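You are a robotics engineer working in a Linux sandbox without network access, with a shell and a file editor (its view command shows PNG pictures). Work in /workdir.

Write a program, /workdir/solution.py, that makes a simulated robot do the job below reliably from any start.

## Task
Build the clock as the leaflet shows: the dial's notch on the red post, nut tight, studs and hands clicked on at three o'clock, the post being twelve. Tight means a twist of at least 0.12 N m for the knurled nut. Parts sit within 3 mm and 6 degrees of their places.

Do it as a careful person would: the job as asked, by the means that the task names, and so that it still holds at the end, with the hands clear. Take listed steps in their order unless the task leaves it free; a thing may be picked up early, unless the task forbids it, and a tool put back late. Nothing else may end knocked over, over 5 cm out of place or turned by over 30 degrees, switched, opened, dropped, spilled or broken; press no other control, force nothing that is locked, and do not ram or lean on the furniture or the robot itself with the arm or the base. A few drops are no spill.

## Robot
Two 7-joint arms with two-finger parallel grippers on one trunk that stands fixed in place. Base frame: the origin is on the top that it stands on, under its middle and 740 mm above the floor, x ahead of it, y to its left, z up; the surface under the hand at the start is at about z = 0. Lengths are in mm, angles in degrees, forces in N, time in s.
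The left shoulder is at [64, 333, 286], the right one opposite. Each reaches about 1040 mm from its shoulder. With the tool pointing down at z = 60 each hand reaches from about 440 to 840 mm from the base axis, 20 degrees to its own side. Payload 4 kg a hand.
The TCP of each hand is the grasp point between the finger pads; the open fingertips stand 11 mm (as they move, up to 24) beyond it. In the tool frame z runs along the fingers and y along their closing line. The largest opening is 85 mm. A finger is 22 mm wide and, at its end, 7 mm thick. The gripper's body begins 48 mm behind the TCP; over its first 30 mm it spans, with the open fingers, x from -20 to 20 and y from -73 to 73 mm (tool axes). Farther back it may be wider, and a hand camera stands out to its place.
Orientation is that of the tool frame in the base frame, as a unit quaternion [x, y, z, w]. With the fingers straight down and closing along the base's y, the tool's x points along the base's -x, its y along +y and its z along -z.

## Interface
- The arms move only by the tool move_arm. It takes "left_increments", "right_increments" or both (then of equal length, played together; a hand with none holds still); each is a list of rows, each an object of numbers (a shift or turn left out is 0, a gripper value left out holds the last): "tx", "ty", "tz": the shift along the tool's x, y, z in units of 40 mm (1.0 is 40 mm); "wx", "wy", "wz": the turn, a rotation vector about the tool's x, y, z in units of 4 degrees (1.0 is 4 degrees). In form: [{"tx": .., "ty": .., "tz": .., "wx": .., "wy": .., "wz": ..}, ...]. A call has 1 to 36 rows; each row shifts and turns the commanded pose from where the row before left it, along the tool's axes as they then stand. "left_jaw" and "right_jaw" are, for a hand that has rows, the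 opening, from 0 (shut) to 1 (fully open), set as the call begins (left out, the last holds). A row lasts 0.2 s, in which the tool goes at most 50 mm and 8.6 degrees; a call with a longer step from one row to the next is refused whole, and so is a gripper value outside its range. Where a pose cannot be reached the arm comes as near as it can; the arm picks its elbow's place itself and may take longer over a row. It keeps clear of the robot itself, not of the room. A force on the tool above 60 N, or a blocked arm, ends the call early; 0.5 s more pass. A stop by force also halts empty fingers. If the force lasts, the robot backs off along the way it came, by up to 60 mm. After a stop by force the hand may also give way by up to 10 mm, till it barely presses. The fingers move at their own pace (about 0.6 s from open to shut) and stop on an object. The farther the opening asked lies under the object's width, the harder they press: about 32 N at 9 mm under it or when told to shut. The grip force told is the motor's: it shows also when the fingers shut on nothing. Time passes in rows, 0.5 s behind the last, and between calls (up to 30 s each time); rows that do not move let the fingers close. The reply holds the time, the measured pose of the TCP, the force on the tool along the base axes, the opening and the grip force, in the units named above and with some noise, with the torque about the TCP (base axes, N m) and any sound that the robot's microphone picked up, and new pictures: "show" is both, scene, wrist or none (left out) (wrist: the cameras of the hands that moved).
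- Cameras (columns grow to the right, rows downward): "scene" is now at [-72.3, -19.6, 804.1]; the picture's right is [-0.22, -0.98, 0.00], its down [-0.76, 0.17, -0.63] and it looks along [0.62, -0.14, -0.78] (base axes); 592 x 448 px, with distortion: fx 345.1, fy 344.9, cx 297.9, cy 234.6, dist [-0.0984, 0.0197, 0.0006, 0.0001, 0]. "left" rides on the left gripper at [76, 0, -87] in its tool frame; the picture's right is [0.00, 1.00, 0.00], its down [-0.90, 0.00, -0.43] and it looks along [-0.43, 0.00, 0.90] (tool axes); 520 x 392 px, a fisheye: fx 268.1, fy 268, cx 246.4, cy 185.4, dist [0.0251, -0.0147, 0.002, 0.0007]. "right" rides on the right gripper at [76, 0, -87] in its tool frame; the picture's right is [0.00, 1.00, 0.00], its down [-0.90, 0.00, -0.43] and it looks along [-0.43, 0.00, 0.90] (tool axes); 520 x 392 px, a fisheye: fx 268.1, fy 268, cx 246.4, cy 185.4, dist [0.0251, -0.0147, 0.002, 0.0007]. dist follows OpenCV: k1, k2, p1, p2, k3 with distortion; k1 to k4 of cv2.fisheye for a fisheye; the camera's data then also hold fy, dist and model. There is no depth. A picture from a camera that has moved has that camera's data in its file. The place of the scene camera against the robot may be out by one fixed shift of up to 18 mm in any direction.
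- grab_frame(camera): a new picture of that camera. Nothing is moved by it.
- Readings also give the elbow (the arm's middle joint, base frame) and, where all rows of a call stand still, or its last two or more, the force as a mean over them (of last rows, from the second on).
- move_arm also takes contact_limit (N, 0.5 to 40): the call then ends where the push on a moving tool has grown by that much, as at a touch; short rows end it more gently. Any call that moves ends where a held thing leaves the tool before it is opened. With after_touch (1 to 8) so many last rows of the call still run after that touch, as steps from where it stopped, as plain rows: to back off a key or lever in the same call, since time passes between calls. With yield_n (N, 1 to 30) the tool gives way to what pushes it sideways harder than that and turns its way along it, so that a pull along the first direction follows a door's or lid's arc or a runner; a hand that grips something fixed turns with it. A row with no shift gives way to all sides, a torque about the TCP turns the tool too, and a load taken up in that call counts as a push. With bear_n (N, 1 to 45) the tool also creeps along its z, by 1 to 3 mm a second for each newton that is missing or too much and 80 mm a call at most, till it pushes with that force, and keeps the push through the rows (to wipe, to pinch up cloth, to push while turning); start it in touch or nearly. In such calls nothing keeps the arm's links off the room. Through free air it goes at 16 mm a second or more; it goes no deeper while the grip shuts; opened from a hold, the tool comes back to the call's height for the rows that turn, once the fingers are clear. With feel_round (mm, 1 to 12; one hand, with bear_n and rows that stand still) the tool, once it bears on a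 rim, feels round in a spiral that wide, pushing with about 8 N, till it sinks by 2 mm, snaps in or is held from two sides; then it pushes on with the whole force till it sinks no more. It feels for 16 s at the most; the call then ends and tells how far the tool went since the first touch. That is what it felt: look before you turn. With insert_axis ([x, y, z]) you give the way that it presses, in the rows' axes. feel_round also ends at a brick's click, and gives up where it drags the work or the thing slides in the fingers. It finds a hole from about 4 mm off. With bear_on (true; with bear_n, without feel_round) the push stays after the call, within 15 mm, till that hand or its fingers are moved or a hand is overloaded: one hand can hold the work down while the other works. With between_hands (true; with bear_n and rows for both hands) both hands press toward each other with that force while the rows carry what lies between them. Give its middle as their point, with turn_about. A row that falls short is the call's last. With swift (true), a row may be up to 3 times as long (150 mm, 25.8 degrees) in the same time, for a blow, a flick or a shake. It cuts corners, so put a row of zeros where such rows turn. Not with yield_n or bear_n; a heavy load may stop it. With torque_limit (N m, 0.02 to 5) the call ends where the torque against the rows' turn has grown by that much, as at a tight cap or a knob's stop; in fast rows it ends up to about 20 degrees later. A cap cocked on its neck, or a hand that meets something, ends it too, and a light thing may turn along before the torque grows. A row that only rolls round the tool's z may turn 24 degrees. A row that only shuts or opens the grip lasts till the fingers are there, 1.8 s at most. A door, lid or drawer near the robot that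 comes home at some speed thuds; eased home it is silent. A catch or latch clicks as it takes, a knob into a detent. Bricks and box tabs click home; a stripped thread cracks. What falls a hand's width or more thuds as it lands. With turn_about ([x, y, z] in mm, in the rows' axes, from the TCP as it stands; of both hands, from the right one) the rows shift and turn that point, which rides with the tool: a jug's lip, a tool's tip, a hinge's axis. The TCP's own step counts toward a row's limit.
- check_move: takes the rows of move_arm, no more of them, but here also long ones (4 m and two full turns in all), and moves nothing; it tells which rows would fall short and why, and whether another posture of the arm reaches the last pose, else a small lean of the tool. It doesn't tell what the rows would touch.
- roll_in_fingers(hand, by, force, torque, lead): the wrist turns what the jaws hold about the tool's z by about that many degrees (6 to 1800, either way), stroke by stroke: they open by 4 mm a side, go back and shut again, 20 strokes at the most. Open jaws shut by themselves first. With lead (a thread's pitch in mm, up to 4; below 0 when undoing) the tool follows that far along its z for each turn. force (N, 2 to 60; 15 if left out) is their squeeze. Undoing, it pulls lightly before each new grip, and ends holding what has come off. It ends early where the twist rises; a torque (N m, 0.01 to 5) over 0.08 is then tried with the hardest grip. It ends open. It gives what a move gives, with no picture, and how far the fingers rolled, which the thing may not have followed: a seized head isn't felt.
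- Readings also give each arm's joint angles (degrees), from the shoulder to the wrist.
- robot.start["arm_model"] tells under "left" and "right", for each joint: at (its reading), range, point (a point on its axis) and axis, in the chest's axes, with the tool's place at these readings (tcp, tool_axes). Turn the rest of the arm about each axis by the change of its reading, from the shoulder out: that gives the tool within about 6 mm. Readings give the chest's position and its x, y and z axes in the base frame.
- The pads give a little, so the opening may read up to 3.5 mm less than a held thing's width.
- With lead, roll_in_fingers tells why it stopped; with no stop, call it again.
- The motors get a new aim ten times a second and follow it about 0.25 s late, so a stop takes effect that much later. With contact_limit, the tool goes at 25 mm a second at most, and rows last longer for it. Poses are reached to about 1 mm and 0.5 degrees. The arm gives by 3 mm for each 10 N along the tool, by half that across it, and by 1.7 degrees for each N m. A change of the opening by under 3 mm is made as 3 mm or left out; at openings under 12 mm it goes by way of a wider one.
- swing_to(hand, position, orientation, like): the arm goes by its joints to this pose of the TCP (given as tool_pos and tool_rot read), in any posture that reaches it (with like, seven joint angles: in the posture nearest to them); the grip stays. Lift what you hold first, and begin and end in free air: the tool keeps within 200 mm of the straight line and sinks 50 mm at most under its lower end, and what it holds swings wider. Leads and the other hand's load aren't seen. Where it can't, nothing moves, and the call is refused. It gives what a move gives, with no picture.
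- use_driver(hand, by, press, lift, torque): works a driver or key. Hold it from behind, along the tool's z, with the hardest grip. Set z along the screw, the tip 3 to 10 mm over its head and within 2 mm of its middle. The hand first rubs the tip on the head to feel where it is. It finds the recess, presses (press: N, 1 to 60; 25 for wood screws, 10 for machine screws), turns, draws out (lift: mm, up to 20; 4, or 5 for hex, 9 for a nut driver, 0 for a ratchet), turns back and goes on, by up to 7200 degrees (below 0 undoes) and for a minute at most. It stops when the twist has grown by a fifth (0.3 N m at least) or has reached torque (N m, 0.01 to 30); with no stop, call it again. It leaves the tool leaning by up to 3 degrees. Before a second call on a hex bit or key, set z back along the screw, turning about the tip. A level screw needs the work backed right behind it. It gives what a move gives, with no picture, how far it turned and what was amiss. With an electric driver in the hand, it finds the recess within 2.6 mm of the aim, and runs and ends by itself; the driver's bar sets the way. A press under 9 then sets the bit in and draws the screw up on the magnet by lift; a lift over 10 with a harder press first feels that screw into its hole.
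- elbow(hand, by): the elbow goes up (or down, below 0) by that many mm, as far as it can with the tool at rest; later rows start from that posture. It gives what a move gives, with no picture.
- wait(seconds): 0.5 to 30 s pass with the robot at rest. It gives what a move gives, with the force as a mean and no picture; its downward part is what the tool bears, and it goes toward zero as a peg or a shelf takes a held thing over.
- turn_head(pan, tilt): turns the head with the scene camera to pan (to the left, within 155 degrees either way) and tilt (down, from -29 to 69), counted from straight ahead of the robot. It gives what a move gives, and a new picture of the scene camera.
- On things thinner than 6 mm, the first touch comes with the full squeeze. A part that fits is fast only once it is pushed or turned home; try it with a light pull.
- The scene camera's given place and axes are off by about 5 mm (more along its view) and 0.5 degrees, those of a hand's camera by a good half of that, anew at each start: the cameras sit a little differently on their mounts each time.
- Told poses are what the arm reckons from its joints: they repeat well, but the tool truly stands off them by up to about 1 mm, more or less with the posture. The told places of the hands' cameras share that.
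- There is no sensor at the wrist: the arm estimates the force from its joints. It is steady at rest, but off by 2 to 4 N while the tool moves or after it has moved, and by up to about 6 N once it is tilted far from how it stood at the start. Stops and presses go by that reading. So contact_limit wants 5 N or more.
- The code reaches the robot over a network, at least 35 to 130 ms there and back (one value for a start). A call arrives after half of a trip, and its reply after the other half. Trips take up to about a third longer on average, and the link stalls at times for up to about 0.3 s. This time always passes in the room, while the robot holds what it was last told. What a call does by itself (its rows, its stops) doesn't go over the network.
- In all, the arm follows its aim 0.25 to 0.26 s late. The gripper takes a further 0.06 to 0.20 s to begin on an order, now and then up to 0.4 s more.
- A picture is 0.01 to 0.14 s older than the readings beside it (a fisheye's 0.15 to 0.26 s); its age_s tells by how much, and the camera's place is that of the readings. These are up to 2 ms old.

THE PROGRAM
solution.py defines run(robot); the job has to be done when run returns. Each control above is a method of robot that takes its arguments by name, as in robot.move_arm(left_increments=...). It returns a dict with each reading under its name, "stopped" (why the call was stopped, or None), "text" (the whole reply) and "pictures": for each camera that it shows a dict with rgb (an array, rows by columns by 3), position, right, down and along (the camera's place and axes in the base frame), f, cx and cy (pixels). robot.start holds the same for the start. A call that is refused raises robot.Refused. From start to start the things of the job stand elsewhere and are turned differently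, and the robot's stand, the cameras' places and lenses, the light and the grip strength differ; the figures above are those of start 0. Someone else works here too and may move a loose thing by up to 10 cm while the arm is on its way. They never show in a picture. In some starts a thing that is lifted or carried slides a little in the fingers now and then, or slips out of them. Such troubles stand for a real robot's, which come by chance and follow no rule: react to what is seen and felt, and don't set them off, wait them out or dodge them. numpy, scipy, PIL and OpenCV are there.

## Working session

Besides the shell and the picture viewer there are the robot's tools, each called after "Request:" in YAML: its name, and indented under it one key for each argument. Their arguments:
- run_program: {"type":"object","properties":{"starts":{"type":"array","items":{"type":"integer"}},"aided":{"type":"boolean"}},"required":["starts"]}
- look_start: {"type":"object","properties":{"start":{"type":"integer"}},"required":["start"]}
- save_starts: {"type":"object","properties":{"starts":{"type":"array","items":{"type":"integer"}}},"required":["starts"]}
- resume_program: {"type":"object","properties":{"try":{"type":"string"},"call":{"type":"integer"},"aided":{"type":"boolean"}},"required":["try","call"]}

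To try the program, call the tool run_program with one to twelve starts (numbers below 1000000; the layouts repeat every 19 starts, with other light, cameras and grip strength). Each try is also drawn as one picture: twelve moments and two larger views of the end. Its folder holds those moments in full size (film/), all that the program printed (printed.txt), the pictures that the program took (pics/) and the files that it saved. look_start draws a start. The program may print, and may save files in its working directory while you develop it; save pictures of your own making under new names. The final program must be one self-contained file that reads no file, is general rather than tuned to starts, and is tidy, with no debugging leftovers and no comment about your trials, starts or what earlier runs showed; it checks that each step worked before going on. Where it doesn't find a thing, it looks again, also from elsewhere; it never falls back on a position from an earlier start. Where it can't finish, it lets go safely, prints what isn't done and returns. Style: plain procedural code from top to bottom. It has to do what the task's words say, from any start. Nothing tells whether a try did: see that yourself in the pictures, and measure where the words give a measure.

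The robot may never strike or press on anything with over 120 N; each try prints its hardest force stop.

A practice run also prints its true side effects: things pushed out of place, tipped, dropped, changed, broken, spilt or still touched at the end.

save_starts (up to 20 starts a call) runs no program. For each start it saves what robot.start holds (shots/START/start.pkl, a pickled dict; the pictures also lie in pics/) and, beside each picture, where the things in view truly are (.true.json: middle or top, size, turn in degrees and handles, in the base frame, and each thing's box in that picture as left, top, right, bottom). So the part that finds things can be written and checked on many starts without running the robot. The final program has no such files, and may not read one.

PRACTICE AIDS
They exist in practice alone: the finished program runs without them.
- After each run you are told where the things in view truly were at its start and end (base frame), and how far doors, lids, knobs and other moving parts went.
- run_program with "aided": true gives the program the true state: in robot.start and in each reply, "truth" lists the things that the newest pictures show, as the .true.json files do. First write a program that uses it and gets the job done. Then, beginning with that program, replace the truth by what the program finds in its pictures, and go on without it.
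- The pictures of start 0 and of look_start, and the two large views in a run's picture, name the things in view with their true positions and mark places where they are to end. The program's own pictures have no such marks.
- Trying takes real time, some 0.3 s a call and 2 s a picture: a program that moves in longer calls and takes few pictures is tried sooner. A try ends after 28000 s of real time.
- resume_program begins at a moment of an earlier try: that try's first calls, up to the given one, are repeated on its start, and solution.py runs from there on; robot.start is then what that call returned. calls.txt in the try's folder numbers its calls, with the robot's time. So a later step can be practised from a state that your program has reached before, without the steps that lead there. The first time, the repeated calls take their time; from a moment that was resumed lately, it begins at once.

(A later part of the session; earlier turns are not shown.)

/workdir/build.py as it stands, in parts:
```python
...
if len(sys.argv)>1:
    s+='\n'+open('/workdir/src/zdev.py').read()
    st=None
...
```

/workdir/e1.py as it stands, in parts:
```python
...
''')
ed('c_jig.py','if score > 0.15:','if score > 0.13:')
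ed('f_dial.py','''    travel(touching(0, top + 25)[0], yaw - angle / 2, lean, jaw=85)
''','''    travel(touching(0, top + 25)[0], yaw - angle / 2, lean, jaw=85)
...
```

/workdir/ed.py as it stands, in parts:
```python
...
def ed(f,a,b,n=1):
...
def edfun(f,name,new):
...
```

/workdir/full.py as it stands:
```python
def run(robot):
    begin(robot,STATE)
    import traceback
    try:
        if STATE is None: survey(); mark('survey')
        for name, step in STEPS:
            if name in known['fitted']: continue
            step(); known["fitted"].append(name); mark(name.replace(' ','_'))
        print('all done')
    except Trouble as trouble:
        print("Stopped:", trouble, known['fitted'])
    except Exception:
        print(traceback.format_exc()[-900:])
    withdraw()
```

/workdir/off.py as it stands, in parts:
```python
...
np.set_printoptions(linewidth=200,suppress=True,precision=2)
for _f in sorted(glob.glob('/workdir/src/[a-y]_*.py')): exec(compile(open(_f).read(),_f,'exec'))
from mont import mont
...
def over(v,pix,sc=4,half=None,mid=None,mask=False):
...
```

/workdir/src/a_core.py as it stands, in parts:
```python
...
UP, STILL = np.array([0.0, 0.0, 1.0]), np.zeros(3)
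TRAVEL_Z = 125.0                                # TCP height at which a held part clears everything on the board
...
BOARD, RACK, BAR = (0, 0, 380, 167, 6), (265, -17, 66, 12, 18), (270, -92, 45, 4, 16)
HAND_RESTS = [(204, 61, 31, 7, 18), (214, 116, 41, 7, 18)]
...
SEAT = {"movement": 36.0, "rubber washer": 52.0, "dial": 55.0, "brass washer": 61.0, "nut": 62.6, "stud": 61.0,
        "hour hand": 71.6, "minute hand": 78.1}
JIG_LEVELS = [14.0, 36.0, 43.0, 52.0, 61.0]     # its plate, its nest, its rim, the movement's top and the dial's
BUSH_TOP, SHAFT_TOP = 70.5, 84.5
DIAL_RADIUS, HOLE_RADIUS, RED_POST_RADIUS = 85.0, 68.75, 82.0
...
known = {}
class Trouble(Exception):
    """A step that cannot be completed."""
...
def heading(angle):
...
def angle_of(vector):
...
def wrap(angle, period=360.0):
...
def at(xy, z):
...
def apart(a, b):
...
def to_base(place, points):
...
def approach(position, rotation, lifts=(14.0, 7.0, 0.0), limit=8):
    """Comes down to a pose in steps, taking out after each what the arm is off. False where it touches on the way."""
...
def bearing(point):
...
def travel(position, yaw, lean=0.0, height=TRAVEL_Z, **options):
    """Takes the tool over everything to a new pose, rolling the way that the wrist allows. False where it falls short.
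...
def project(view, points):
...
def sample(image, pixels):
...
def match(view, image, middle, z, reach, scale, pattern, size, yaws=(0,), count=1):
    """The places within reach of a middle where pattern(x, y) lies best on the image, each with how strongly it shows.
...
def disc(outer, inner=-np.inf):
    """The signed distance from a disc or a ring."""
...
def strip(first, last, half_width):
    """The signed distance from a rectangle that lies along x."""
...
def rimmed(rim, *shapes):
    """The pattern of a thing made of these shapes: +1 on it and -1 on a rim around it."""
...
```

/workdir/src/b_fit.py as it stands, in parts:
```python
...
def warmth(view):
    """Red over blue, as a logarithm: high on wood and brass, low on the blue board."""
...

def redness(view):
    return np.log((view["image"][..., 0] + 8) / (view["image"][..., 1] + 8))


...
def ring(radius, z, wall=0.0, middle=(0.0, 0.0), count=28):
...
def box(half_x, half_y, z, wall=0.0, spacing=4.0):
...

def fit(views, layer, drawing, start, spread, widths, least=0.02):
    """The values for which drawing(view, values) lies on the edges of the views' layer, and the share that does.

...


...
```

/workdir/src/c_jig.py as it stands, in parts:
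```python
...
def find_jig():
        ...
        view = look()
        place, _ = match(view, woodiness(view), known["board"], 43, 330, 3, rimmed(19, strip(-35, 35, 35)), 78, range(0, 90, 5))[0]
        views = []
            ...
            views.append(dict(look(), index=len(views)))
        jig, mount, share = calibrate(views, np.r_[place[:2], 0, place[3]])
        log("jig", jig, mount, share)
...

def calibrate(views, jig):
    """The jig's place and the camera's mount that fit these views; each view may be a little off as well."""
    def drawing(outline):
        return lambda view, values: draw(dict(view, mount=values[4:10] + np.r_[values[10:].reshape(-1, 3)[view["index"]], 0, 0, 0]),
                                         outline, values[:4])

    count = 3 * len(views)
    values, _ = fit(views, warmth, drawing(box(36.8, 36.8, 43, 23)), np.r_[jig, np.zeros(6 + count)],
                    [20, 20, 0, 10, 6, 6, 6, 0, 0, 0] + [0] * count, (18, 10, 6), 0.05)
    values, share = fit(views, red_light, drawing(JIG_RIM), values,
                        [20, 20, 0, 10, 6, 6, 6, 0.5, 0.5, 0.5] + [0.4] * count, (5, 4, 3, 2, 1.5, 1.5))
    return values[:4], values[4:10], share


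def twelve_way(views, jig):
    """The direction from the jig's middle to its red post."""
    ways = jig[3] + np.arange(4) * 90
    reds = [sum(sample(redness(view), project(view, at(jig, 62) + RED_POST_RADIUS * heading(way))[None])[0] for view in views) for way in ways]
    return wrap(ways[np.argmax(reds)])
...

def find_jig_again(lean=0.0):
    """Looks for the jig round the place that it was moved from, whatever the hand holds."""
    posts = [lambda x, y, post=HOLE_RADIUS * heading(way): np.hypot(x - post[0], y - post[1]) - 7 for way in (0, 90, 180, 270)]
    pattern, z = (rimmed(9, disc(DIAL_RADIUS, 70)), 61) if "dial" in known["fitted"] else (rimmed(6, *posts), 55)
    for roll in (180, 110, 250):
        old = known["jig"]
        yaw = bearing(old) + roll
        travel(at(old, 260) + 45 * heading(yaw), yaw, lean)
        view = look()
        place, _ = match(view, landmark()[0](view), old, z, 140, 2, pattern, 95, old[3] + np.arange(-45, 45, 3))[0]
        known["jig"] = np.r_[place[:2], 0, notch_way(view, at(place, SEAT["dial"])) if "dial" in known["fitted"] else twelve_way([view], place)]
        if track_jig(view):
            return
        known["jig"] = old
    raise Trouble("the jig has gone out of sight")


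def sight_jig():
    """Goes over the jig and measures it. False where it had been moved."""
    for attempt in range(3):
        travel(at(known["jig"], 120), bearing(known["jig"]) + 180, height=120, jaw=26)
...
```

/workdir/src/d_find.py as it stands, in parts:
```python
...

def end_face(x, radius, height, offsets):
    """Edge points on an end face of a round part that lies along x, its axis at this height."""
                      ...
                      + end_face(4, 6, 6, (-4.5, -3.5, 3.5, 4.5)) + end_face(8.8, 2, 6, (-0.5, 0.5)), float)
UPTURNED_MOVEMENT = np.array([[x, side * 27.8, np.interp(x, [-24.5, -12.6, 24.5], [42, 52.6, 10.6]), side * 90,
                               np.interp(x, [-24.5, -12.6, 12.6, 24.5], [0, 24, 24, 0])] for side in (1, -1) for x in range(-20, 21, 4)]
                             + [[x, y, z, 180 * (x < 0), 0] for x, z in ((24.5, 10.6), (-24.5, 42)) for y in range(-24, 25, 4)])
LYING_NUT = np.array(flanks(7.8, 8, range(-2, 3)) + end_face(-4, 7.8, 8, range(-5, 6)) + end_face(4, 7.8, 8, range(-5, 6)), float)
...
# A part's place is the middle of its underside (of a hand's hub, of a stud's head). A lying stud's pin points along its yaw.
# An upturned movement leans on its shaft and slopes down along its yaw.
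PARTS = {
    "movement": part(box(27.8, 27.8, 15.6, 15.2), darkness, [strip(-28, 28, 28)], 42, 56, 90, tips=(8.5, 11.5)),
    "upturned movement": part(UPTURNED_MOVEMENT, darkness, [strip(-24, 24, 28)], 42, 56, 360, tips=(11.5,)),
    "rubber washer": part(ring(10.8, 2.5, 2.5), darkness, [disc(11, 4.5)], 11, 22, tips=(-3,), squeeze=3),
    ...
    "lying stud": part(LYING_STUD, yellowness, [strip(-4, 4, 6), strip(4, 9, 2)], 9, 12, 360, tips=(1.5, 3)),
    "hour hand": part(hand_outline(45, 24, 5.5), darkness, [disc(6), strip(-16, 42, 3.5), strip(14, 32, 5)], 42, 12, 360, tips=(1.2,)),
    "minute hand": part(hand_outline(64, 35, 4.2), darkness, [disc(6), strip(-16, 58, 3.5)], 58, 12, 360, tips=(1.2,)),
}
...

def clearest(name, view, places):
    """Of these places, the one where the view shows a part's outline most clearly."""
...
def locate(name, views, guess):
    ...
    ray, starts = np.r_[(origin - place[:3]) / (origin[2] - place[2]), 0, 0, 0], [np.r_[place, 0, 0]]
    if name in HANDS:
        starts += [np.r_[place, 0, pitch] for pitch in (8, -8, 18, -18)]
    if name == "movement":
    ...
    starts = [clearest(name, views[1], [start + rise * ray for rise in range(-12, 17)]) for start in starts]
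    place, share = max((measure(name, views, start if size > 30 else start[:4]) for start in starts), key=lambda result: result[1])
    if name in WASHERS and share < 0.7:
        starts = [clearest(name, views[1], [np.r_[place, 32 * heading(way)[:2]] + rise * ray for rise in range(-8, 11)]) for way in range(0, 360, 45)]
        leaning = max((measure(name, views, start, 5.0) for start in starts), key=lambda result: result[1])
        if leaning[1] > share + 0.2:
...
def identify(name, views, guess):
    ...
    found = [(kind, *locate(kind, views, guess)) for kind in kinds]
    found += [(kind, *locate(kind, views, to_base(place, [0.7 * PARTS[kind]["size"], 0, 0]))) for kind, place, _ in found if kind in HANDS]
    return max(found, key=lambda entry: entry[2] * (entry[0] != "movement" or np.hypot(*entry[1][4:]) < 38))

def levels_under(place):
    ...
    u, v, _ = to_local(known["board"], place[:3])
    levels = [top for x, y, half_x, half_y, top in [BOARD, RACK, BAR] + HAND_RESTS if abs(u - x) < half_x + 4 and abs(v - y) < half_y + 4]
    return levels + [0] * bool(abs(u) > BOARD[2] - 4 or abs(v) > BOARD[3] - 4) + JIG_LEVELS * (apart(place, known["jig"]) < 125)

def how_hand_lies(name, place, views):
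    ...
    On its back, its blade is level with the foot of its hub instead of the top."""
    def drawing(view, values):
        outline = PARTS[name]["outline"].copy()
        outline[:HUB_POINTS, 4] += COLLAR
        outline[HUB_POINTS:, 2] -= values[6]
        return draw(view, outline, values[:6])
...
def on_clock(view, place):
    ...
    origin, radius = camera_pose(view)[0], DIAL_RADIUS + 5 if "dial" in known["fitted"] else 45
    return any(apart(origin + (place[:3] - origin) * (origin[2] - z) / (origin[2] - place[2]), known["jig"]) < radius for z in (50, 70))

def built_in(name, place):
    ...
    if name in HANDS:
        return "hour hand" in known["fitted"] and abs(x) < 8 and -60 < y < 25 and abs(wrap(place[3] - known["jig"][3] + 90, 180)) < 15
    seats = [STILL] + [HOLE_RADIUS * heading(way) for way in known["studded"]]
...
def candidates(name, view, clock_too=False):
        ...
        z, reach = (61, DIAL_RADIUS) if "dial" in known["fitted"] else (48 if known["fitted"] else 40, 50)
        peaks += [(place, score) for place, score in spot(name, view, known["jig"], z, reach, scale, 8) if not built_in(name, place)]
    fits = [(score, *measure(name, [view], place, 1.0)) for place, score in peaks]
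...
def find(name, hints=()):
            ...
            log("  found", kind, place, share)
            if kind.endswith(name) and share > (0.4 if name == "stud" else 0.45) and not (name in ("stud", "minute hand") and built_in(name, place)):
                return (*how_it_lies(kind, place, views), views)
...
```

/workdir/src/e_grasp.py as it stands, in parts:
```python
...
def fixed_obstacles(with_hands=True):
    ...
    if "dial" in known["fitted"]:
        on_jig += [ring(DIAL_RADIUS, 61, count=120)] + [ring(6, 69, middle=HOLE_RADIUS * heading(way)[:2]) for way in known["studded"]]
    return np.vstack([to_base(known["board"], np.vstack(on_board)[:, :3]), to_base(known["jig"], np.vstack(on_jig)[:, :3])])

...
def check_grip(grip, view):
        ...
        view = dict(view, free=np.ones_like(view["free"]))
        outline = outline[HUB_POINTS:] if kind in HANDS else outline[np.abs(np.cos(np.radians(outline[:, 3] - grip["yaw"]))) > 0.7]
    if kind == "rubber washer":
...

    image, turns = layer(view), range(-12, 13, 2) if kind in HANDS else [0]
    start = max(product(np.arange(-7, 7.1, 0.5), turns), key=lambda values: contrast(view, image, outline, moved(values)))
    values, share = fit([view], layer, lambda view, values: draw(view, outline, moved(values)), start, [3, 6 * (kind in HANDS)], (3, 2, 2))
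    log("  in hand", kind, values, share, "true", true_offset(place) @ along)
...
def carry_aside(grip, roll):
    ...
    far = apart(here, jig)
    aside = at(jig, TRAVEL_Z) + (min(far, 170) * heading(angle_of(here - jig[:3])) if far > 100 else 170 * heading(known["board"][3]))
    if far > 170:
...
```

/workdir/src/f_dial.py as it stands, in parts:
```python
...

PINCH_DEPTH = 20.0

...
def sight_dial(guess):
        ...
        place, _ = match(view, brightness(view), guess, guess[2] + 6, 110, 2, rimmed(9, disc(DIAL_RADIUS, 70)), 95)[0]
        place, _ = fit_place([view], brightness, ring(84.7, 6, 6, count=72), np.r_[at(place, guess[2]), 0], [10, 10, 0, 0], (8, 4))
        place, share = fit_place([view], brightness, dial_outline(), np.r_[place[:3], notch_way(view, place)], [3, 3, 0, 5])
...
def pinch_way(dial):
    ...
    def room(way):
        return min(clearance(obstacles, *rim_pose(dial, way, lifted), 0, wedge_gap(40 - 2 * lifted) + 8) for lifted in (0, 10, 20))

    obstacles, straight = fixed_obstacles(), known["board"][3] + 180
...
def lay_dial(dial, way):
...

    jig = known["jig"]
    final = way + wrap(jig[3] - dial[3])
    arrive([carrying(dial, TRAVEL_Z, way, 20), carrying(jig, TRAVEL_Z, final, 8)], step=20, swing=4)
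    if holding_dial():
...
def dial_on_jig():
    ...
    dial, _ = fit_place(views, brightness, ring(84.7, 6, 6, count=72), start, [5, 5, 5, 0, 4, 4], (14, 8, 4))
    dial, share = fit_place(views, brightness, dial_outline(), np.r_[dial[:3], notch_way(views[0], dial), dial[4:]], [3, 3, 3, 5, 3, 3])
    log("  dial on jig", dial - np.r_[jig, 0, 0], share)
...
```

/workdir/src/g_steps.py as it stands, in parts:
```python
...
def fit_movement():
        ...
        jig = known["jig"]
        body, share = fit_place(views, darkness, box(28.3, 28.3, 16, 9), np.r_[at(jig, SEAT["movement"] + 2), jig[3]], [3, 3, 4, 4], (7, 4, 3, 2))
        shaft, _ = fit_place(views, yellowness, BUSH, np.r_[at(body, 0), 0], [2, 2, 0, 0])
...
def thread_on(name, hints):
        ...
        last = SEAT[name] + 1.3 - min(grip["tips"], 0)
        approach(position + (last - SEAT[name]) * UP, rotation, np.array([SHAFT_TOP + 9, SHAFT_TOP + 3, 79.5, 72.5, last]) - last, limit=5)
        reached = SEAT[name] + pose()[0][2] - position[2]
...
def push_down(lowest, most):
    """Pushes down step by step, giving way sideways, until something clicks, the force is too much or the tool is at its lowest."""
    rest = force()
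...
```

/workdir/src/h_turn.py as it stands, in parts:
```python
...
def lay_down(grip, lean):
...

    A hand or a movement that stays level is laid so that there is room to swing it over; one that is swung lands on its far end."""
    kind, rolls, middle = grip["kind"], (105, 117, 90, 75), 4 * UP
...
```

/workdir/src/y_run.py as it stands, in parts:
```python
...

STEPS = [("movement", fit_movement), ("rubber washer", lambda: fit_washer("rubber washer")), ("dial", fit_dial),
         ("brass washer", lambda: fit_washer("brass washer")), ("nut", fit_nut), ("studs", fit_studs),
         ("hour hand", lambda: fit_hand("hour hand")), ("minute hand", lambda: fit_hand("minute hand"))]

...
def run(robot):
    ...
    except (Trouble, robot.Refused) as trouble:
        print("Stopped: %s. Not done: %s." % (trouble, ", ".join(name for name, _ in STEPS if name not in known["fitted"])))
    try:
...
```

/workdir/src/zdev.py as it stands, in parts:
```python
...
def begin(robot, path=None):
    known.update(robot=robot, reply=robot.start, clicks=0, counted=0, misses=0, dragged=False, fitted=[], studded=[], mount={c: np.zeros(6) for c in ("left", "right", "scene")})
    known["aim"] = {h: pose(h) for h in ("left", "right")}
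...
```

```bash
cd /workdir; cat >> ed.py <<'E'
def e(a,b,n=1):
    import glob
    fs=[f for f in sorted(glob.glob('/workdir/src/[a-y]_*.py')) if a in open(f).read()]
    if len(fs)!=1 or open(fs[0]).read().count(a)!=n: print('FAILED',len(fs),a[:70]); return
    s=open(fs[0]).read(); open(fs[0],'w').write(s.replace(a,b))
def line(start,new):
    """replace the one line that starts (after indentation) with start; new is indented alike"""
    import glob
    hits=[(f,i) for f in sorted(glob.glob('/workdir/src/[a-y]_*.py')) for i,l in enumerate(open(f).read().split('\n')) if l.lstrip().startswith(start)]
    if len(hits)!=1: print('FAILED',len(hits),start[:70]); return
    f,i=hits[0]; L=open(f).read().split('\n'); ind=L[i][:len(L[i])-len(L[i].lstrip())]
    L[i:i+1]=[ind+x if x else '' for x in new.split('\n')] if new is not None else []
    open(f,'w').write('\n'.join(L))
E
python - <<'E'
from ed import *
e('''def redness(view):''','''def woodiness(view):
    return np.clip(warmth(view), -0.3, 0.5)


def redness(view):''')
edfun('c_jig.py','calibrate','''
def calibrate(views, jig):
    """The jig's place and the camera's mount that fit these views; each view may be a little off as well."""
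    def drawing(view, values):
        mount = values[4:10] + np.r_[values[10:].reshape(-1, 3)[view["index"]], 0, 0, 0]
        return draw(dict(view, mount=mount), outline, values[:4])

    count, outline = 3 * len(views), box(36.8, 36.8, 43, 23)
    values, _ = fit(views, warmth, drawing, np.r_[jig, np.zeros(6 + count)],
                    [20, 20, 0, 10, 6, 6, 6, 0, 0, 0] + [0] * count, (18, 10, 6), 0.05)
    outline = JIG_RIM
    values, share = fit(views, red_light, drawing, values,
                        [20, 20, 0, 10, 6, 6, 6, 0.5, 0.5, 0.5] + [0.4] * count, (5, 4, 3, 2, 1.5, 1.5))
    return values[:4], values[4:10], share
''')
line('place, _ = match(view, woodiness(view), known["board"]','''nest = rimmed(19, strip(-35, 35, 35))
place, _ = match(view, woodiness(view), known["board"], 43, 330, 3, nest, 78, range(0, 90, 5))[0]''')
line('reds = [sum','''points = np.array([at(jig, 62) + RED_POST_RADIUS * heading(way) for way in ways])
reds = sum(sample(redness(view), project(view, points)) for view in views)''')
edfun('c_jig.py','find_jig_again','''
def find_jig_again(lean=0.0):
    """Looks for the jig round the place that it was moved from, whatever the hand holds."""
    def posts(x, y):
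        return np.min([np.hypot(x - post[0], y - post[1]) for post in POSTS], 0) - 7

    old, with_dial = known["jig"], "dial" in known["fitted"]
    pattern, z = (rimmed(9, disc(DIAL_RADIUS, 70)), 61) if with_dial else (rimmed(6, posts), 55)
    for roll in (180, 110, 250):
        yaw = bearing(old) + roll
        travel(at(old, 260) + 45 * heading(yaw), yaw, lean)
        view = look()
        place, _ = match(view, landmark()[0](view), old, z, 140, 2, pattern, 95, old[3] + np.arange(-45, 45, 3))[0]
        twelve = notch_way(view, at(place, SEAT["dial"])) if with_dial else twelve_way([view], place)
        known["jig"] = np.r_[place[:2], 0, twelve]
        if track_jig(view):
            return
        known["jig"] = old
    raise Trouble("the jig has gone out of sight")
''')
line('UPTURNED_MOVEMENT = ',None); line('np.interp(x, [-24.5, -12.6, 12.6',None); line('+ [[x, y, z, 180 * (x < 0), 0]',None); line('# An upturned movement leans',None)
e('''def end_face(x, radius''','''def upturned_movement_outline():
    """The outline of a movement that lies on its shaft and one edge, sloping down along x."""
    corners, tops, depths = [-24.5, -12.6, 12.6, 24.5], [42, 52.6, 24.1, 10.6], [0, 24, 24, 0]
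    sides = [[x, side * 27.8, np.interp(x, corners, tops), side * 90, np.interp(x, corners, depths)]
             for side in (1, -1) for x in range(-20, 21, 4)]
    ends = [[corners[end], y, tops[end], way, 0] for end, way in ((3, 0), (0, 180)) for y in range(-24, 25, 4)]
    return np.array(sides + ends)


def end_face(x, radius''')
e('part(UPTURNED_MOVEMENT,','part(upturned_movement_outline(),')
e('''strip(14, 32, 5)], 42, 12, 360, tips=(1.2,)),''','''strip(14, 32, 5)],
                      42, 12, 360, tips=(1.2,)),''')
line('place, share = max((measure','place, share = best_of([measure(name, views, start if size > 30 else start[:4]) for start in starts])')
line('starts = [clearest(name, views[1], [np.r_[place, 32','''starts = [np.r_[place, 32 * heading(way)[:2]] for way in range(0, 360, 45)]
starts = [clearest(name, views[1], [start + rise * ray for rise in range(-8, 11)]) for start in starts]''')
line('leaning = max(','leaning = best_of([measure(name, views, start, 5.0) for start in starts])')
e('''def clearest(name, view, places):''','''def best_of(results):
    """Of these results, the first one whose last entry is highest."""
    return results[int(np.argmax([result[-1] for result in results]))]


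def clearest(name, view, places):''')
line('found += [(kind, *locate','''if name in HANDS:
    found += [(kind, *locate(kind, views, to_base(place, [0.7 * PARTS[kind]["size"], 0, 0]))) for kind, place, _ in found]''')
line('return max(found, key','return best_of([(kind, place, share) for kind, place, share in found if kind != "movement" or np.hypot(*place[4:]) < 38])')
line('levels = [top for','''levels = [top for x, y, half_x, half_y, top in [BOARD, RACK, BAR] + HAND_RESTS
          if abs(u - x) < half_x + 4 and abs(v - y) < half_y + 4]''')
line('return levels + [0]','''if abs(u) > BOARD[2] - 4 or abs(v) > BOARD[3] - 4:
    levels.append(0)
return levels + JIG_LEVELS if apart(place, known["jig"]) < 125 else levels''')
line('return any(apart(origin','''ray = (place[:3] - origin) / (origin[2] - place[2])
return any(apart(origin + ray * (origin[2] - z), known["jig"]) < radius for z in (50, 70))''')
line('return "hour hand" in known','''off_three = wrap(place[3] - known["jig"][3] + 90, 180)
return "hour hand" in known["fitted"] and abs(x) < 8 and -60 < y < 25 and abs(off_three) < 15''')
line('peaks += [(place, score)','peaks += [peak for peak in spot(name, view, known["jig"], z, reach, scale, 8) if not built_in(name, peak[0])]')
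line('if kind.endswith(name) and share','''fitted = name in ("stud", "minute hand") and built_in(name, place)
if kind.endswith(name) and share > (0.4 if name == "stud" else 0.45) and not fitted:''')
line('on_jig += [ring(DIAL_RADIUS','''on_jig += [ring(DIAL_RADIUS, 61, count=120)]
on_jig += [ring(6, 69, middle=HOLE_RADIUS * heading(way)[:2]) for way in known["studded"]]''')
line('outline = outline[HUB_POINTS:] if','''between_fingers = np.abs(np.cos(np.radians(outline[:, 3] - grip["yaw"]))) > 0.7
outline = outline[HUB_POINTS:] if kind in HANDS else outline[between_fingers]''')
e('''    image, turns = layer(view), range''','''    def drawing(view, values):
        return draw(view, outline, moved(values))

    image, turns = layer(view), range''')
e('lambda view, values: draw(view, outline, moved(values)), start','drawing, start')
line('aside = at(jig','''way, distance = (angle_of(here - jig[:3]), min(far, 170)) if far > 100 else (known["board"][3], 170)
aside = at(jig, TRAVEL_Z) + distance * heading(way)''')
ed('f_dial.py','ring(84.7, 6, 6, count=72)','DIAL_RIM',2)
line('PINCH_DEPTH = 20.0','''DIAL_RIM = ring(84.7, 6, 6, count=72)
PINCH_DEPTH = 20.0                              # how far the fingers reach in over the rim''')
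e(' + 8) for lifted in (0, 10, 20))',' + 8)\n                   for lifted in (0, 10, 20))')
line('dial, share = fit_place(views, brightness, dial_outline()','''dial[3] = notch_way(views[0], dial)
dial, share = fit_place(views, brightness, dial_outline(), dial, [3, 3, 3, 5, 3, 3])''')
e('''        jig = known["jig"]
        views = close_views(at(jig, SEAT["movement"]))
''','''        views = close_views(at(known["jig"], SEAT["movement"]))
''')
line('body, share = fit_place','''body = np.r_[at(jig, SEAT["movement"] + 2), jig[3]]
body, share = fit_place(views, darkness, box(28.3, 28.3, 16, 9), body, [3, 3, 4, 4], (7, 4, 3, 2))''')
line('approach(position + (last - SEAT','''heights = np.array([SHAFT_TOP + 9, SHAFT_TOP + 3, 79.5, 72.5, last])
approach(position + (last - SEAT[name]) * UP, rotation, heights - last, limit=5)''')
line('"""Pushes down step','''"""Pushes down in steps, giving way sideways, until a click, too much force or the tool's lowest height."""''')
line('A hand or a movement that stays','''A hand or a movement that stays level is laid so that there is room to swing it over.
One that is swung lands on its far end."""''')
line('("brass washer", lambda',None); line('("hour hand", lambda',None)
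line('STEPS = [','''ORDER = ("movement", "rubber washer", "dial", "brass washer", "nut", "studs", "hour hand", "minute hand")


def fit_part(name):
    """Does one step of the leaflet and checks it."""
    if name == "movement":
        fit_movement()
    elif name in WASHERS:
        fit_washer(name)
    elif name == "dial":
        fit_dial()
    elif name == "nut":
        fit_nut()
    elif name == "studs":
        fit_studs()
    else:
        fit_hand(name)''')
line('known.update(robot=robot','''known.update(robot=robot, reply=robot.start, clicks=0, counted=0, fitted=[], studded=[])
known["mount"] = {camera: np.zeros(6) for camera in ("right", "scene")}''')
e('''for name, step in STEPS:
            step()
''','''for name in ORDER:
            fit_part(name)
''')
e('for name, _ in STEPS if','for name in ORDER if')
open('src/zdev.py','a').write('STEPS = [(n, lambda n=n: fit_part(n)) for n in ORDER]\n')
E
python final.py; for f in src/[a-y]_*.py; do awk -v f=$(basename $f) 'length($0)>130 && $0 !~ /^ *log\(/ {print f":"NR": "length($0)}' $f; done; grep -n "def woodiness" -A1 src/*.py; python build.py full.py
python - <<'E'
from off import *
# the board pattern must be what it was
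x,y=np.meshgrid(np.arange(-460,461,7.),np.arange(-460,461,7.)); d=strip(-380,380,167)(x,y)
print(np.array_equal(2*(d<0)-(d<30)-(d<-40), 2*(d<0)-(strip(-410,410,197)(x,y)<0).astype(int)-(strip(-340,340,127)(x,y)<0)))
E
```

```text
unused top: set()
1717 lines; longest 130
src/b_fit.py:32:def woodiness(view):
src/b_fit.py-33-    return np.clip(warmth(view), -0.3, 0.5)
True
```

Request:
run_program:
  starts: [126,127,128,129,130,131,132,133,134,135,137,138]
  aided: true

```text
start 126: the program ran to its end; ended at 872 s after 469 calls; force stops 0; side effects: none; picture: runs/052_start126/film.png
truly, at the start (base frame, mm): clock jig middle [614.0, -419.0, 38.0], turned 130.0 degrees; clock movement middle [661.0, -198.0, 30.0], turned -163.0 degrees; rubber washer middle [557.0, -143.0, 17.0], turned 135.0 degrees; poured dial middle [808.0, -556.0, 39.0], turned 100.0 degrees; brass washer middle [521.0, -108.0, 17.0], turned 135.0 degrees; knurled nut middle [555.0, -310.0, 10.0], turned 174.0 degrees; hour stud middle [595.0, -146.0, 13.0], turned -44.0 degrees; hour stud middle [440.0, -183.0, 13.0], turned -147.0 degrees; hour stud middle [518.0, -125.0, 12.0], turned 158.0 degrees; hour stud middle [397.0, -132.0, 13.0], turned 93.0 degrees; hour hand middle [477.0, -280.0, 21.0], turned 135.0 degrees; minute hand middle [432.0, -312.0, 21.0], turned 45.0 degrees; leaflet middle [461.0, -617.0, 133.0], turned 141.0 degrees; clock work board middle [665.0, -382.0, 18.0], turned 135.0 degrees
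truly, at the end (base frame, mm): clock jig middle [614.0, -419.0, 38.0], turned 130.0 degrees; clock movement middle [618.0, -416.0, 60.0], turned 40.0 degrees; rubber washer middle [618.0, -416.0, 54.0], turned 15.0 degrees; poured dial middle [618.0, -416.0, 58.0], turned 130.0 degrees; brass washer middle [617.0, -415.0, 62.0], turned -1.0 degrees; knurled nut middle [618.0, -416.0, 66.0], turned -175.0 degrees; hour stud middle [565.0, -460.0, 62.0], turned -55.0 degrees; hour stud middle [662.0, -469.0, 62.0], turned 122.0 degrees; hour stud middle [573.0, -363.0, 62.0], turned -149.0 degrees; hour stud middle [670.0, -371.0, 62.0], turned -107.0 degrees; hour hand middle [608.0, -405.0, 74.0], turned 131.0 degrees; minute hand middle [600.0, -431.0, 81.0], turned 131.0 degrees; clock work board middle [665.0, -382.0, 18.0], turned 135.0 degrees; leaflet middle [461.0, -617.0, 133.0], turned 141.0 degrees
all done

start 127: the program ran to its end; ended at 745 s after 404 calls; force stops 0; side effects: none; picture: runs/052_start127/film.png
truly, at the start (base frame, mm): clock jig middle [609.0, -367.0, 38.0], turned 135.0 degrees; clock movement middle [543.0, -199.0, 30.0], turned 139.0 degrees; rubber washer middle [521.0, -108.0, 17.0], turned 135.0 degrees; poured dial middle [773.0, -521.0, 39.0], turned 100.0 degrees; brass washer middle [486.0, -72.0, 17.0], turned 135.0 degrees; knurled nut middle [491.0, -269.0, 10.0], turned -98.0 degrees; hour stud middle [445.0, -202.0, 13.0], turned -114.0 degrees; hour stud middle [467.0, -159.0, 19.0], turned -45.0 degrees; hour stud middle [429.0, -173.0, 13.0], turned 94.0 degrees; hour stud middle [338.0, -82.0, 7.0], turned 145.0 degrees; hour hand middle [442.0, -245.0, 21.0], turned 135.0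 degrees; minute hand middle [396.0, -277.0, 21.0], turned 45.0 degrees; leaflet middle [378.0, -528.0, 133.0], turned 128.0 degrees; clock work board middle [629.0, -346.0, 18.0], turned 135.0 degrees
truly, at the end (base frame, mm): clock jig middle [609.0, -367.0, 38.0], turned 135.0 degrees; clock movement middle [613.0, -362.0, 60.0], turned -45.0 degrees; rubber washer middle [613.0, -361.0, 54.0], turned 6.0 degrees; poured dial middle [613.0, -362.0, 58.0], turned 136.0 degrees; brass washer middle [612.0, -362.0, 62.0], turned -5.0 degrees; knurled nut middle [613.0, -362.0, 66.0], turned -144.0 degrees; hour stud middle [662.0, -410.0, 62.0], turned -19.0 degrees; hour stud middle [564.0, -314.0, 62.0], turned -128.0 degrees; hour stud middle [565.0, -412.0, 62.0], turned 101.0 degrees; hour stud middle [661.0, -313.0, 62.0], turned -51.0 degrees; hour hand middle [603.0, -352.0, 74.0], turned 136.0 degrees; minute hand middle [596.0, -379.0, 81.0], turned 136.0 degrees; clock work board middle [629.0, -346.0, 18.0], turned 135.0 degrees; leaflet middle [378.0, -528.0, 133.0], turned 128.0 degrees
all done

start 128: the program ran to its end; ended at 827 s after 481 calls; force stops 0; side effects: none; picture: runs/052_start128/film.png
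truly, at the start (base frame, mm): clock jig middle [726.0, -394.0, 38.0], turned -46.0 degrees; clock movement middle [377.0, -269.0, 30.0], turned 80.0 degrees; rubber washer middle [592.0, -179.0, 17.0], turned 135.0 degrees; poured dial middle [843.0, -592.0, 39.0], turned 100.0 degrees; brass washer middle [557.0, -143.0, 17.0], turned 135.0 degrees; knurled nut middle [575.0, -319.0, 10.0], turned -28.0 degrees; hour stud middle [607.0, -243.0, 13.0], turned -14.0 degrees; hour stud middle [481.0, -214.0, 13.0], turned 24.0 degrees; hour stud middle [521.0, -168.0, 13.0], turned -43.0 degrees; hour stud middle [436.0, -174.0, 13.0], turned -73.0 degrees; hour hand middle [513.0, -315.0, 21.0], turned 135.0 degrees; minute hand middle [467.0, -348.0, 21.0], turned 45.0 degrees; leaflet middle [440.0, -559.0, 133.0], turned 133.0 degrees; clock work board middle [700.0, -417.0, 18.0], turned 135.0 degrees
truly, at the end (base frame, mm): clock jig middle [725.0, -394.0, 38.0], turned -46.0 degrees; clock movement middle [720.0, -398.0, 60.0], turned 44.0 degrees; rubber washer middle [720.0, -399.0, 54.0], turned 25.0 degrees; poured dial middle [720.0, -398.0, 58.0], turned -46.0 degrees; brass washer middle [720.0, -399.0, 62.0], turned 3.0 degrees; knurled nut middle [720.0, -398.0, 66.0], turned -78.0 degrees; hour stud middle [768.0, -448.0, 62.0], turned -101.0 degrees; hour stud middle [770.0, -350.0, 62.0], turned 15.0 degrees; hour stud middle [671.0, -446.0, 62.0], turned -51.0 degrees; hour stud middle [672.0, -349.0, 62.0], turned 169.0 degrees; hour hand middle [731.0, -408.0, 74.0], turned -44.0 degrees; minute hand middle [737.0, -381.0, 81.0], turned -43.0 degrees; clock work board middle [700.0, -417.0, 18.0], turned 135.0 degrees; leaflet middle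 [440.0, -559.0, 133.0], turned 133.0 degrees
all done

start 129: the program ran to its end; ended at 783 s after 434 calls; force stops 0; side effects: none; picture: runs/052_start129/film.png
truly, at the start (base frame, mm): clock jig middle [550.0, -377.0, 38.0], turned 44.0 degrees; clock movement middle [600.0, -150.0, 30.0], turned 115.0 degrees; rubber washer middle [521.0, -108.0, 17.0], turned 135.0 degrees; poured dial middle [773.0, -521.0, 39.0], turned 100.0 degrees; brass washer middle [486.0, -72.0, 17.0], turned 135.0 degrees; knurled nut middle [491.0, -259.0, 10.0], turned 66.0 degrees; hour stud middle [520.0, -166.0, 13.0], turned -153.0 degrees; hour stud middle [474.0, -122.0, 13.0], turned 58.0 degrees; hour stud middle [439.0, -168.0, 13.0], turned 31.0 degrees; hour stud middle [460.0, -59.0, 13.0], turned 149.0 degrees; hour hand middle [442.0, -245.0, 21.0], turned 135.0 degrees; minute hand middle [396.0, -277.0, 21.0], turned 45.0 degrees; leaflet middle [382.0, -506.0, 133.0], turned 132.0 degrees; clock work board middle [629.0, -346.0, 18.0], turned 135.0 degrees
truly, at the end (base frame, mm): clock jig middle [550.0, -377.0, 38.0], turned 44.0 degrees; clock movement middle [553.0, -381.0, 60.0], turned -136.0 degrees; rubber washer middle [553.0, -380.0, 54.0], turned 22.0 degrees; poured dial middle [553.0, -380.0, 58.0], turned 43.0 degrees; brass washer middle [553.0, -380.0, 62.0], turned 21.0 degrees; knurled nut middle [553.0, -381.0, 66.0], turned 66.0 degrees; hour stud middle [601.0, -431.0, 62.0], turned -59.0 degrees; hour stud middle [506.0, -330.0, 62.0], turned -38.0 degrees; hour stud middle [503.0, -428.0, 62.0], turned 33.0 degrees; hour stud middle [603.0, -333.0, 62.0], turned 38.0 degrees; hour hand middle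 [564.0, -371.0, 74.0], turned 44.0 degrees; minute hand middle [536.0, -364.0, 81.0], turned 46.0 degrees; clock work board middle [629.0, -346.0, 18.0], turned 135.0 degrees; leaflet middle [382.0, -506.0, 133.0], turned 132.0 degrees
all done

start 130: the program ran to its end; ended at 864 s after 461 calls; force stops 0; side effects: none; picture: runs/052_start130/film.png
truly, at the start (base frame, mm): clock jig middle [645.0, -472.0, 38.0], turned 135.0 degrees; clock movement middle [629.0, -284.0, 30.0], turned -125.0 degrees; rubber washer middle [557.0, -214.0, 17.0], turned 135.0 degrees; poured dial middle [808.0, -627.0, 39.0], turned 100.0 degrees; brass washer middle [522.0, -178.0, 17.0], turned 135.0 degrees; knurled nut middle [568.0, -381.0, 10.0], turned -86.0 degrees; hour stud middle [479.0, -307.0, 13.0], turned 129.0 degrees; hour stud middle [438.0, -272.0, 13.0], turned -115.0 degrees; hour stud middle [477.0, -240.0, 19.0], turned -45.0 degrees; hour stud middle [361.0, -201.0, 7.0], turned 47.0 degrees; hour hand middle [477.0, -351.0, 21.0], turned 135.0 degrees; minute hand middle [432.0, -383.0, 21.0], turned 45.0 degrees; leaflet middle [441.0, -664.0, 133.0], turned 127.0 degrees; clock work board middle [665.0, -452.0, 18.0], turned 135.0 degrees
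truly, at the end (base frame, mm): clock jig middle [645.0, -472.0, 38.0], turned 135.0 degrees; clock movement middle [649.0, -468.0, 60.0], turned 45.0 degrees; rubber washer middle [648.0, -469.0, 54.0], turned 156.0 degrees; poured dial middle [649.0, -468.0, 58.0], turned 135.0 degrees; brass washer middle [648.0, -468.0, 62.0], turned 19.0 degrees; knurled nut middle [649.0, -468.0, 66.0], turned -78.0 degrees; hour stud middle [600.0, -517.0, 62.0], turned 121.0 degrees; hour stud middle [697.0, -518.0, 62.0], turned -16.0 degrees; hour stud middle [600.0, -419.0, 62.0], turned -128.0 degrees; hour stud middle [698.0, -420.0, 62.0], turned -141.0 degrees; hour hand middle [638.0, -458.0, 74.0], turned 136.0 degrees; minute hand middle [632.0, -485.0, 81.0], turned 135.0 degrees; clock work board middle [665.0, -452.0, 18.0], turned 135.0 degrees; leaflet middle [441.0, -664.0, 133.0], turned 127.0 degrees
all done

start 131: the program ran to its end; ended at 749 s after 413 calls; force stops 0; side effects: none; picture: runs/052_start131/film.png
truly, at the start (base frame, mm): clock jig middle [604.0, -391.0, 38.0], turned 132.0 degrees; clock movement middle [619.0, -204.0, 30.0], turned -47.0 degrees; rubber washer middle [536.0, -111.0, 17.0], turned 135.0 degrees; poured dial middle [790.0, -523.0, 39.0], turned 100.0 degrees; brass washer middle [501.0, -76.0, 17.0], turned 135.0 degrees; knurled nut middle [526.0, -260.0, 10.0], turned -131.0 degrees; hour stud middle [461.0, -181.0, 13.0], turned 131.0 degrees; hour stud middle [406.0, -152.0, 13.0], turned -146.0 degrees; hour stud middle [462.0, -106.0, 13.0], turned -55.0 degrees; hour stud middle [419.0, -50.0, 13.0], turned 21.0 degrees; hour hand middle [458.0, -249.0, 21.0], turned 135.0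 degrees; minute hand middle [412.0, -281.0, 21.0], turned 45.0 degrees; leaflet middle [407.0, -577.0, 133.0], turned 141.0 degrees; clock work board middle [646.0, -349.0, 18.0], turned 135.0 degrees
truly, at the end (base frame, mm): clock jig middle [604.0, -391.0, 38.0], turned 132.0 degrees; clock movement middle [608.0, -387.0, 60.0], turned 132.0 degrees; rubber washer middle [608.0, -386.0, 54.0], turned 20.0 degrees; poured dial middle [608.0, -387.0, 58.0], turned 132.0 degrees; brass washer middle [608.0, -387.0, 62.0], turned -7.0 degrees; knurled nut middle [608.0, -387.0, 66.0], turned -179.0 degrees; hour stud middle [557.0, -433.0, 62.0], turned 123.0 degrees; hour stud middle [659.0, -341.0, 62.0], turned 27.0 degrees; hour stud middle [654.0, -438.0, 62.0], turned 28.0 degrees; hour stud middle [562.0, -336.0, 62.0], turned -86.0 degrees; hour hand middle [598.0, -376.0, 74.0], turned 133.0 degrees; minute hand middle [590.0, -403.0, 81.0], turned 133.0 degrees; clock work board middle [646.0, -349.0, 18.0], turned 135.0 degrees; leaflet middle [407.0, -577.0, 133.0], turned 141.0 degrees
all done

start 132: the program ran to its end; ended at 824 s after 457 calls; force stops 0; side effects: none; picture: runs/052_start132/film.png
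truly, at the start (base frame, mm): clock jig middle [723.0, -323.0, 38.0], turned -51.0 degrees; clock movement middle [395.0, -189.0, 30.0], turned 134.0 degrees; rubber washer middle [557.0, -143.0, 17.0], turned 135.0 degrees; poured dial middle [808.0, -556.0, 39.0], turned 100.0 degrees; brass washer middle [522.0, -108.0, 17.0], turned 135.0 degrees; knurled nut middle [561.0, -230.0, 10.0], turned -77.0 degrees; hour stud middle [520.0, -165.0, 13.0], turned 176.0 degrees; hour stud middle [537.0, -107.0, 13.0], turned -51.0 degrees; hour stud middle [504.0, -142.0, 13.0], turned 63.0 degrees; hour stud middle [400.0, -92.0, 7.0], turned 133.0 degrees; hour hand middle [477.0, -280.0, 21.0], turned 135.0 degrees; minute hand middle [432.0, -312.0, 21.0], turned 45.0 degrees; leaflet middle [493.0, -642.0, 133.0], turned 127.0 degrees; clock work board middle [665.0, -382.0, 18.0], turned 135.0 degrees
truly, at the end (base frame, mm): clock jig middle [723.0, -323.0, 38.0], turned -51.0 degrees; clock movement middle [718.0, -326.0, 60.0], turned 129.0 degrees; rubber washer middle [719.0, -327.0, 54.0], turned 15.0 degrees; poured dial middle [718.0, -327.0, 58.0], turned -51.0 degrees; brass washer middle [718.0, -326.0, 62.0], turned -10.0 degrees; knurled nut middle [718.0, -326.0, 66.0], turned -115.0 degrees; hour stud middle [772.0, -284.0, 62.0], turned 176.0 degrees; hour stud middle [762.0, -381.0, 62.0], turned 27.0 degrees; hour stud middle [665.0, -370.0, 62.0], turned 52.0 degrees; hour stud middle [675.0, -273.0, 62.0], turned 26.0 degrees; hour hand middle [728.0, -338.0, 74.0], turned -50.0 degrees; minute hand middle [737.0, -312.0, 81.0], turned -53.0 degrees; clock work board middle [665.0, -382.0, 18.0], turned 135.0 degrees; leaflet middle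 [493.0, -642.0, 133.0], turned 127.0 degrees
all done

start 133: the program ran to its end; ended at 803 s after 425 calls; force stops 0; side effects: none; picture: runs/052_start133/film.png
truly, at the start (base frame, mm): clock jig middle [583.0, -329.0, 38.0], turned 134.0 degrees; clock movement middle [527.0, -118.0, 30.0], turned -41.0 degrees; rubber washer middle [498.0, -69.0, 17.0], turned 134.0 degrees; poured dial middle [744.0, -485.0, 39.0], turned 99.0 degrees; brass washer middle [464.0, -33.0, 17.0], turned 134.0 degrees; knurled nut middle [523.0, -193.0, 10.0], turned 104.0 degrees; hour stud middle [431.0, -137.0, 13.0], turned -152.0 degrees; hour stud middle [543.0, -53.0, 13.0], turned 35.0 degrees; hour stud middle [491.0, -30.0, 13.0], turned 170.0 degrees; hour stud middle [474.0, 3.0, 13.0], turned 62.0 degrees; hour hand middle [417.0, -205.0, 21.0], turned 134.0 degrees; minute hand middle [371.0, -236.0, 21.0], turned 44.0 degrees; leaflet middle [471.0, -609.0, 133.0], turned 138.0 degrees; clock work board middle [603.0, -309.0, 18.0], turned 134.0 degrees
truly, at the end (base frame, mm): clock jig middle [583.0, -329.0, 38.0], turned 134.0 degrees; clock movement middle [587.0, -324.0, 60.0], turned 134.0 degrees; rubber washer middle [587.0, -325.0, 54.0], turned 37.0 degrees; poured dial middle [587.0, -324.0, 58.0], turned 134.0 degrees; brass washer middle [588.0, -324.0, 62.0], turned -9.0 degrees; knurled nut middle [587.0, -324.0, 66.0], turned 51.0 degrees; hour stud middle [540.0, -275.0, 62.0], turned 122.0 degrees; hour stud middle [637.0, -277.0, 62.0], turned -150.0 degrees; hour stud middle [635.0, -374.0, 62.0], turned -103.0 degrees; hour stud middle [538.0, -372.0, 62.0], turned 58.0 degrees; hour hand middle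 [577.0, -314.0, 74.0], turned 134.0 degrees; minute hand middle [570.0, -340.0, 81.0], turned 134.0 degrees; clock work board middle [603.0, -309.0, 18.0], turned 134.0 degrees
all done

start 134: the program ran to its end; ended at 998 s after 525 calls; force stops 0; side effects: none; picture: runs/052_start134/film.png
truly, at the start (base frame, mm): clock jig middle [618.0, -343.0, 38.0], turned 137.0 degrees; clock movement middle [368.0, -83.0, 30.0], turned -152.0 degrees; rubber washer middle [522.0, -108.0, 17.0], turned 135.0 degrees; poured dial middle [773.0, -521.0, 39.0], turned 100.0 degrees; brass washer middle [486.0, -72.0, 17.0], turned 135.0 degrees; knurled nut middle [551.0, -241.0, 10.0], turned -134.0 degrees; hour stud middle [552.0, -92.0, 13.0], turned -133.0 degrees; hour stud middle [498.0, -137.0, 13.0], turned -16.0 degrees; hour stud middle [404.0, -145.0, 13.0], turned 29.0 degrees; hour stud middle [392.0, -8.0, 7.0], turned -125.0 degrees; hour hand middle [442.0, -244.0, 21.0], turned 135.0 degrees; minute hand middle [396.0, -277.0, 21.0], turned 45.0 degrees; leaflet middle [446.0, -555.0, 133.0], turned 135.0 degrees; clock work board middle [629.0, -346.0, 18.0], turned 135.0 degrees
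truly, at the end (base frame, mm): clock jig middle [618.0, -343.0, 38.0], turned 137.0 degrees; clock movement middle [621.0, -338.0, 60.0], turned 47.0 degrees; rubber washer middle [621.0, -338.0, 54.0], turned 9.0 degrees; poured dial middle [621.0, -337.0, 58.0], turned 138.0 degrees; brass washer middle [621.0, -339.0, 62.0], turned 7.0 degrees; knurled nut middle [621.0, -338.0, 66.0], turned -121.0 degrees; hour stud middle [575.0, -389.0, 62.0], turned -148.0 degrees; hour stud middle [569.0, -291.0, 62.0], turned 154.0 degrees; hour stud middle [672.0, -383.0, 62.0], turned 117.0 degrees; hour stud middle [667.0, -286.0, 62.0], turned -71.0 degrees; hour hand middle [610.0, -328.0, 74.0], turned 138.0 degrees; minute hand middle [606.0, -357.0, 81.0], turned 141.0 degrees; clock work board middle [630.0, -346.0, 18.0], turned 135.0 degrees; leaflet middle [446.0, -555.0, 133.0], turned 135.0 degrees
all done

start 135: the program ran to its end; ended at 847 s after 482 calls; force stops 0; side effects: none; picture: runs/052_start135/film.png
truly, at the start (base frame, mm): clock jig middle [591.0, -340.0, 38.0], turned 134.0 degrees; clock movement middle [660.0, -219.0, 30.0], turned 134.0 degrees; rubber washer middle [506.0, -80.0, 17.0], turned 134.0 degrees; poured dial middle [752.0, -496.0, 39.0], turned 99.0 degrees; brass washer middle [471.0, -44.0, 17.0], turned 134.0 degrees; knurled nut middle [501.0, -218.0, 10.0], turned -46.0 degrees; hour stud middle [540.0, -121.0, 13.0], turned 57.0 degrees; hour stud middle [446.0, -63.0, 13.0], turned -2.0 degrees; hour stud middle [476.0, -16.0, 13.0], turned 156.0 degrees; hour stud middle [364.0, -87.0, 13.0], turned -26.0 degrees; hour hand middle [425.0, -216.0, 21.0], turned 134.0 degrees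; minute hand middle [379.0, -247.0, 21.0], turned 44.0 degrees; leaflet middle [472.0, -616.0, 133.0], turned 141.0 degrees; clock work board middle [611.0, -320.0, 18.0], turned 134.0 degrees
truly, at the end (base frame, mm): clock jig middle [591.0, -339.0, 38.0], turned 134.0 degrees; clock movement middle [594.0, -335.0, 60.0], turned -46.0 degrees; rubber washer middle [594.0, -336.0, 54.0], turned 16.0 degrees; poured dial middle [594.0, -335.0, 58.0], turned 134.0 degrees; brass washer middle [594.0, -335.0, 62.0], turned -12.0 degrees; knurled nut middle [594.0, -335.0, 66.0], turned -85.0 degrees; hour stud middle [643.0, -287.0, 62.0], turned -121.0 degrees; hour stud middle [643.0, -384.0, 62.0], turned 82.0 degrees; hour stud middle [545.0, -384.0, 62.0], turned 79.0 degrees; hour stud middle [546.0, -286.0, 62.0], turned -129.0 degrees; hour hand middle [584.0, -325.0, 74.0], turned 135.0 degrees; minute hand middle [578.0, -352.0, 81.0], turned 136.0 degrees; clock work board middle [611.0, -319.0, 18.0], turned 134.0 degrees
all done

start 137: the program ran to its end; ended at 893 s after 509 calls; force stops 0; side effects: none; picture: runs/052_start137/film.png
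truly, at the start (base frame, mm): clock jig middle [645.0, -472.0, 38.0], turned 135.0 degrees; clock movement middle [680.0, -309.0, 30.0], turned 43.0 degrees; rubber washer middle [557.0, -214.0, 17.0], turned 135.0 degrees; poured dial middle [808.0, -627.0, 39.0], turned 100.0 degrees; brass washer middle [522.0, -178.0, 17.0], turned 135.0 degrees; knurled nut middle [602.0, -361.0, 10.0], turned -148.0 degrees; hour stud middle [578.0, -266.0, 13.0], turned 80.0 degrees; hour stud middle [539.0, -174.0, 13.0], turned 161.0 degrees; hour stud middle [509.0, -224.0, 13.0], turned -88.0 degrees; hour stud middle [475.0, -177.0, 13.0], turned -171.0 degrees; hour hand middle [477.0, -351.0, 21.0], turned 135.0 degrees; minute hand middle [432.0, -383.0, 21.0], turned 45.0 degrees; leaflet middle [425.0, -639.0, 133.0], turned 140.0 degrees; clock work board middle [665.0, -452.0, 18.0], turned 135.0 degrees
truly, at the end (base frame, mm): clock jig middle [645.0, -473.0, 38.0], turned 135.0 degrees; clock movement middle [649.0, -468.0, 60.0], turned -135.0 degrees; rubber washer middle [649.0, -468.0, 54.0], turned 175.0 degrees; poured dial middle [649.0, -468.0, 58.0], turned 135.0 degrees; brass washer middle [649.0, -468.0, 62.0], turned 7.0 degrees; knurled nut middle [649.0, -468.0, 66.0], turned -114.0 degrees; hour stud middle [698.0, -517.0, 62.0], turned 174.0 degrees; hour stud middle [601.0, -420.0, 62.0], turned 105.0 degrees; hour stud middle [600.0, -517.0, 62.0], turned -53.0 degrees; hour stud middle [698.0, -420.0, 62.0], turned 4.0 degrees; hour hand middle [639.0, -458.0, 74.0], turned 135.0 degrees; minute hand middle [632.0, -485.0, 81.0], turned 134.0 degrees; clock work board middle [665.0, -452.0, 18.0], turned 135.0 degrees; leaflet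 middle [425.0, -639.0, 133.0], turned 140.0 degrees
all done

start 138: the program ran to its end; ended at 778 s after 424 calls; force stops 0; side effects: none; picture: runs/052_start138/film.png
truly, at the start (base frame, mm): clock jig middle [653.0, -436.0, 38.0], turned -129.0 degrees; clock movement middle [719.0, -251.0, 30.0], turned 122.0 degrees; rubber washer middle [592.0, -178.0, 17.0], turned 135.0 degrees; poured dial middle [843.0, -592.0, 39.0], turned 100.0 degrees; brass washer middle [557.0, -143.0, 17.0], turned 135.0 degrees; knurled nut middle [614.0, -288.0, 10.0], turned -87.0 degrees; hour stud middle [511.0, -259.0, 13.0], turned 140.0 degrees; hour stud middle [622.0, -150.0, 13.0], turned 108.0 degrees; hour stud middle [486.0, -225.0, 13.0], turned -39.0 degrees; hour stud middle [527.0, -118.0, 13.0], turned 17.0 degrees; hour hand middle [513.0, -315.0, 21.0], turned 135.0 degrees; minute hand middle [467.0, -347.0, 21.0], turned 45.0 degrees; leaflet middle [514.0, -680.0, 133.0], turned 138.0 degrees
truly, at the end (base frame, mm): clock jig middle [653.0, -436.0, 38.0], turned -129.0 degrees; clock movement middle [648.0, -432.0, 60.0], turned 51.0 degrees; rubber washer middle [648.0, -431.0, 54.0], turned 28.0 degrees; poured dial middle [647.0, -431.0, 58.0], turned -129.0 degrees; knurled nut middle [648.0, -432.0, 66.0], turned -110.0 degrees; hour stud middle [604.0, -485.0, 62.0], turned 151.0 degrees; hour stud middle [701.0, -475.0, 62.0], turned -161.0 degrees; hour stud middle [691.0, -378.0, 62.0], turned 153.0 degrees; hour stud middle [594.0, -388.0, 62.0], turned -24.0 degrees; hour hand middle [639.0, -443.0, 74.0], turned -129.0 degrees; minute hand middle [667.0, -447.0, 81.0], turned -129.0 degrees;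 clock work board middle [700.0, -417.0, 18.0], turned 135.0 degrees; leaflet middle [514.0, -680.0, 133.0], turned 138.0 degrees
all done
```

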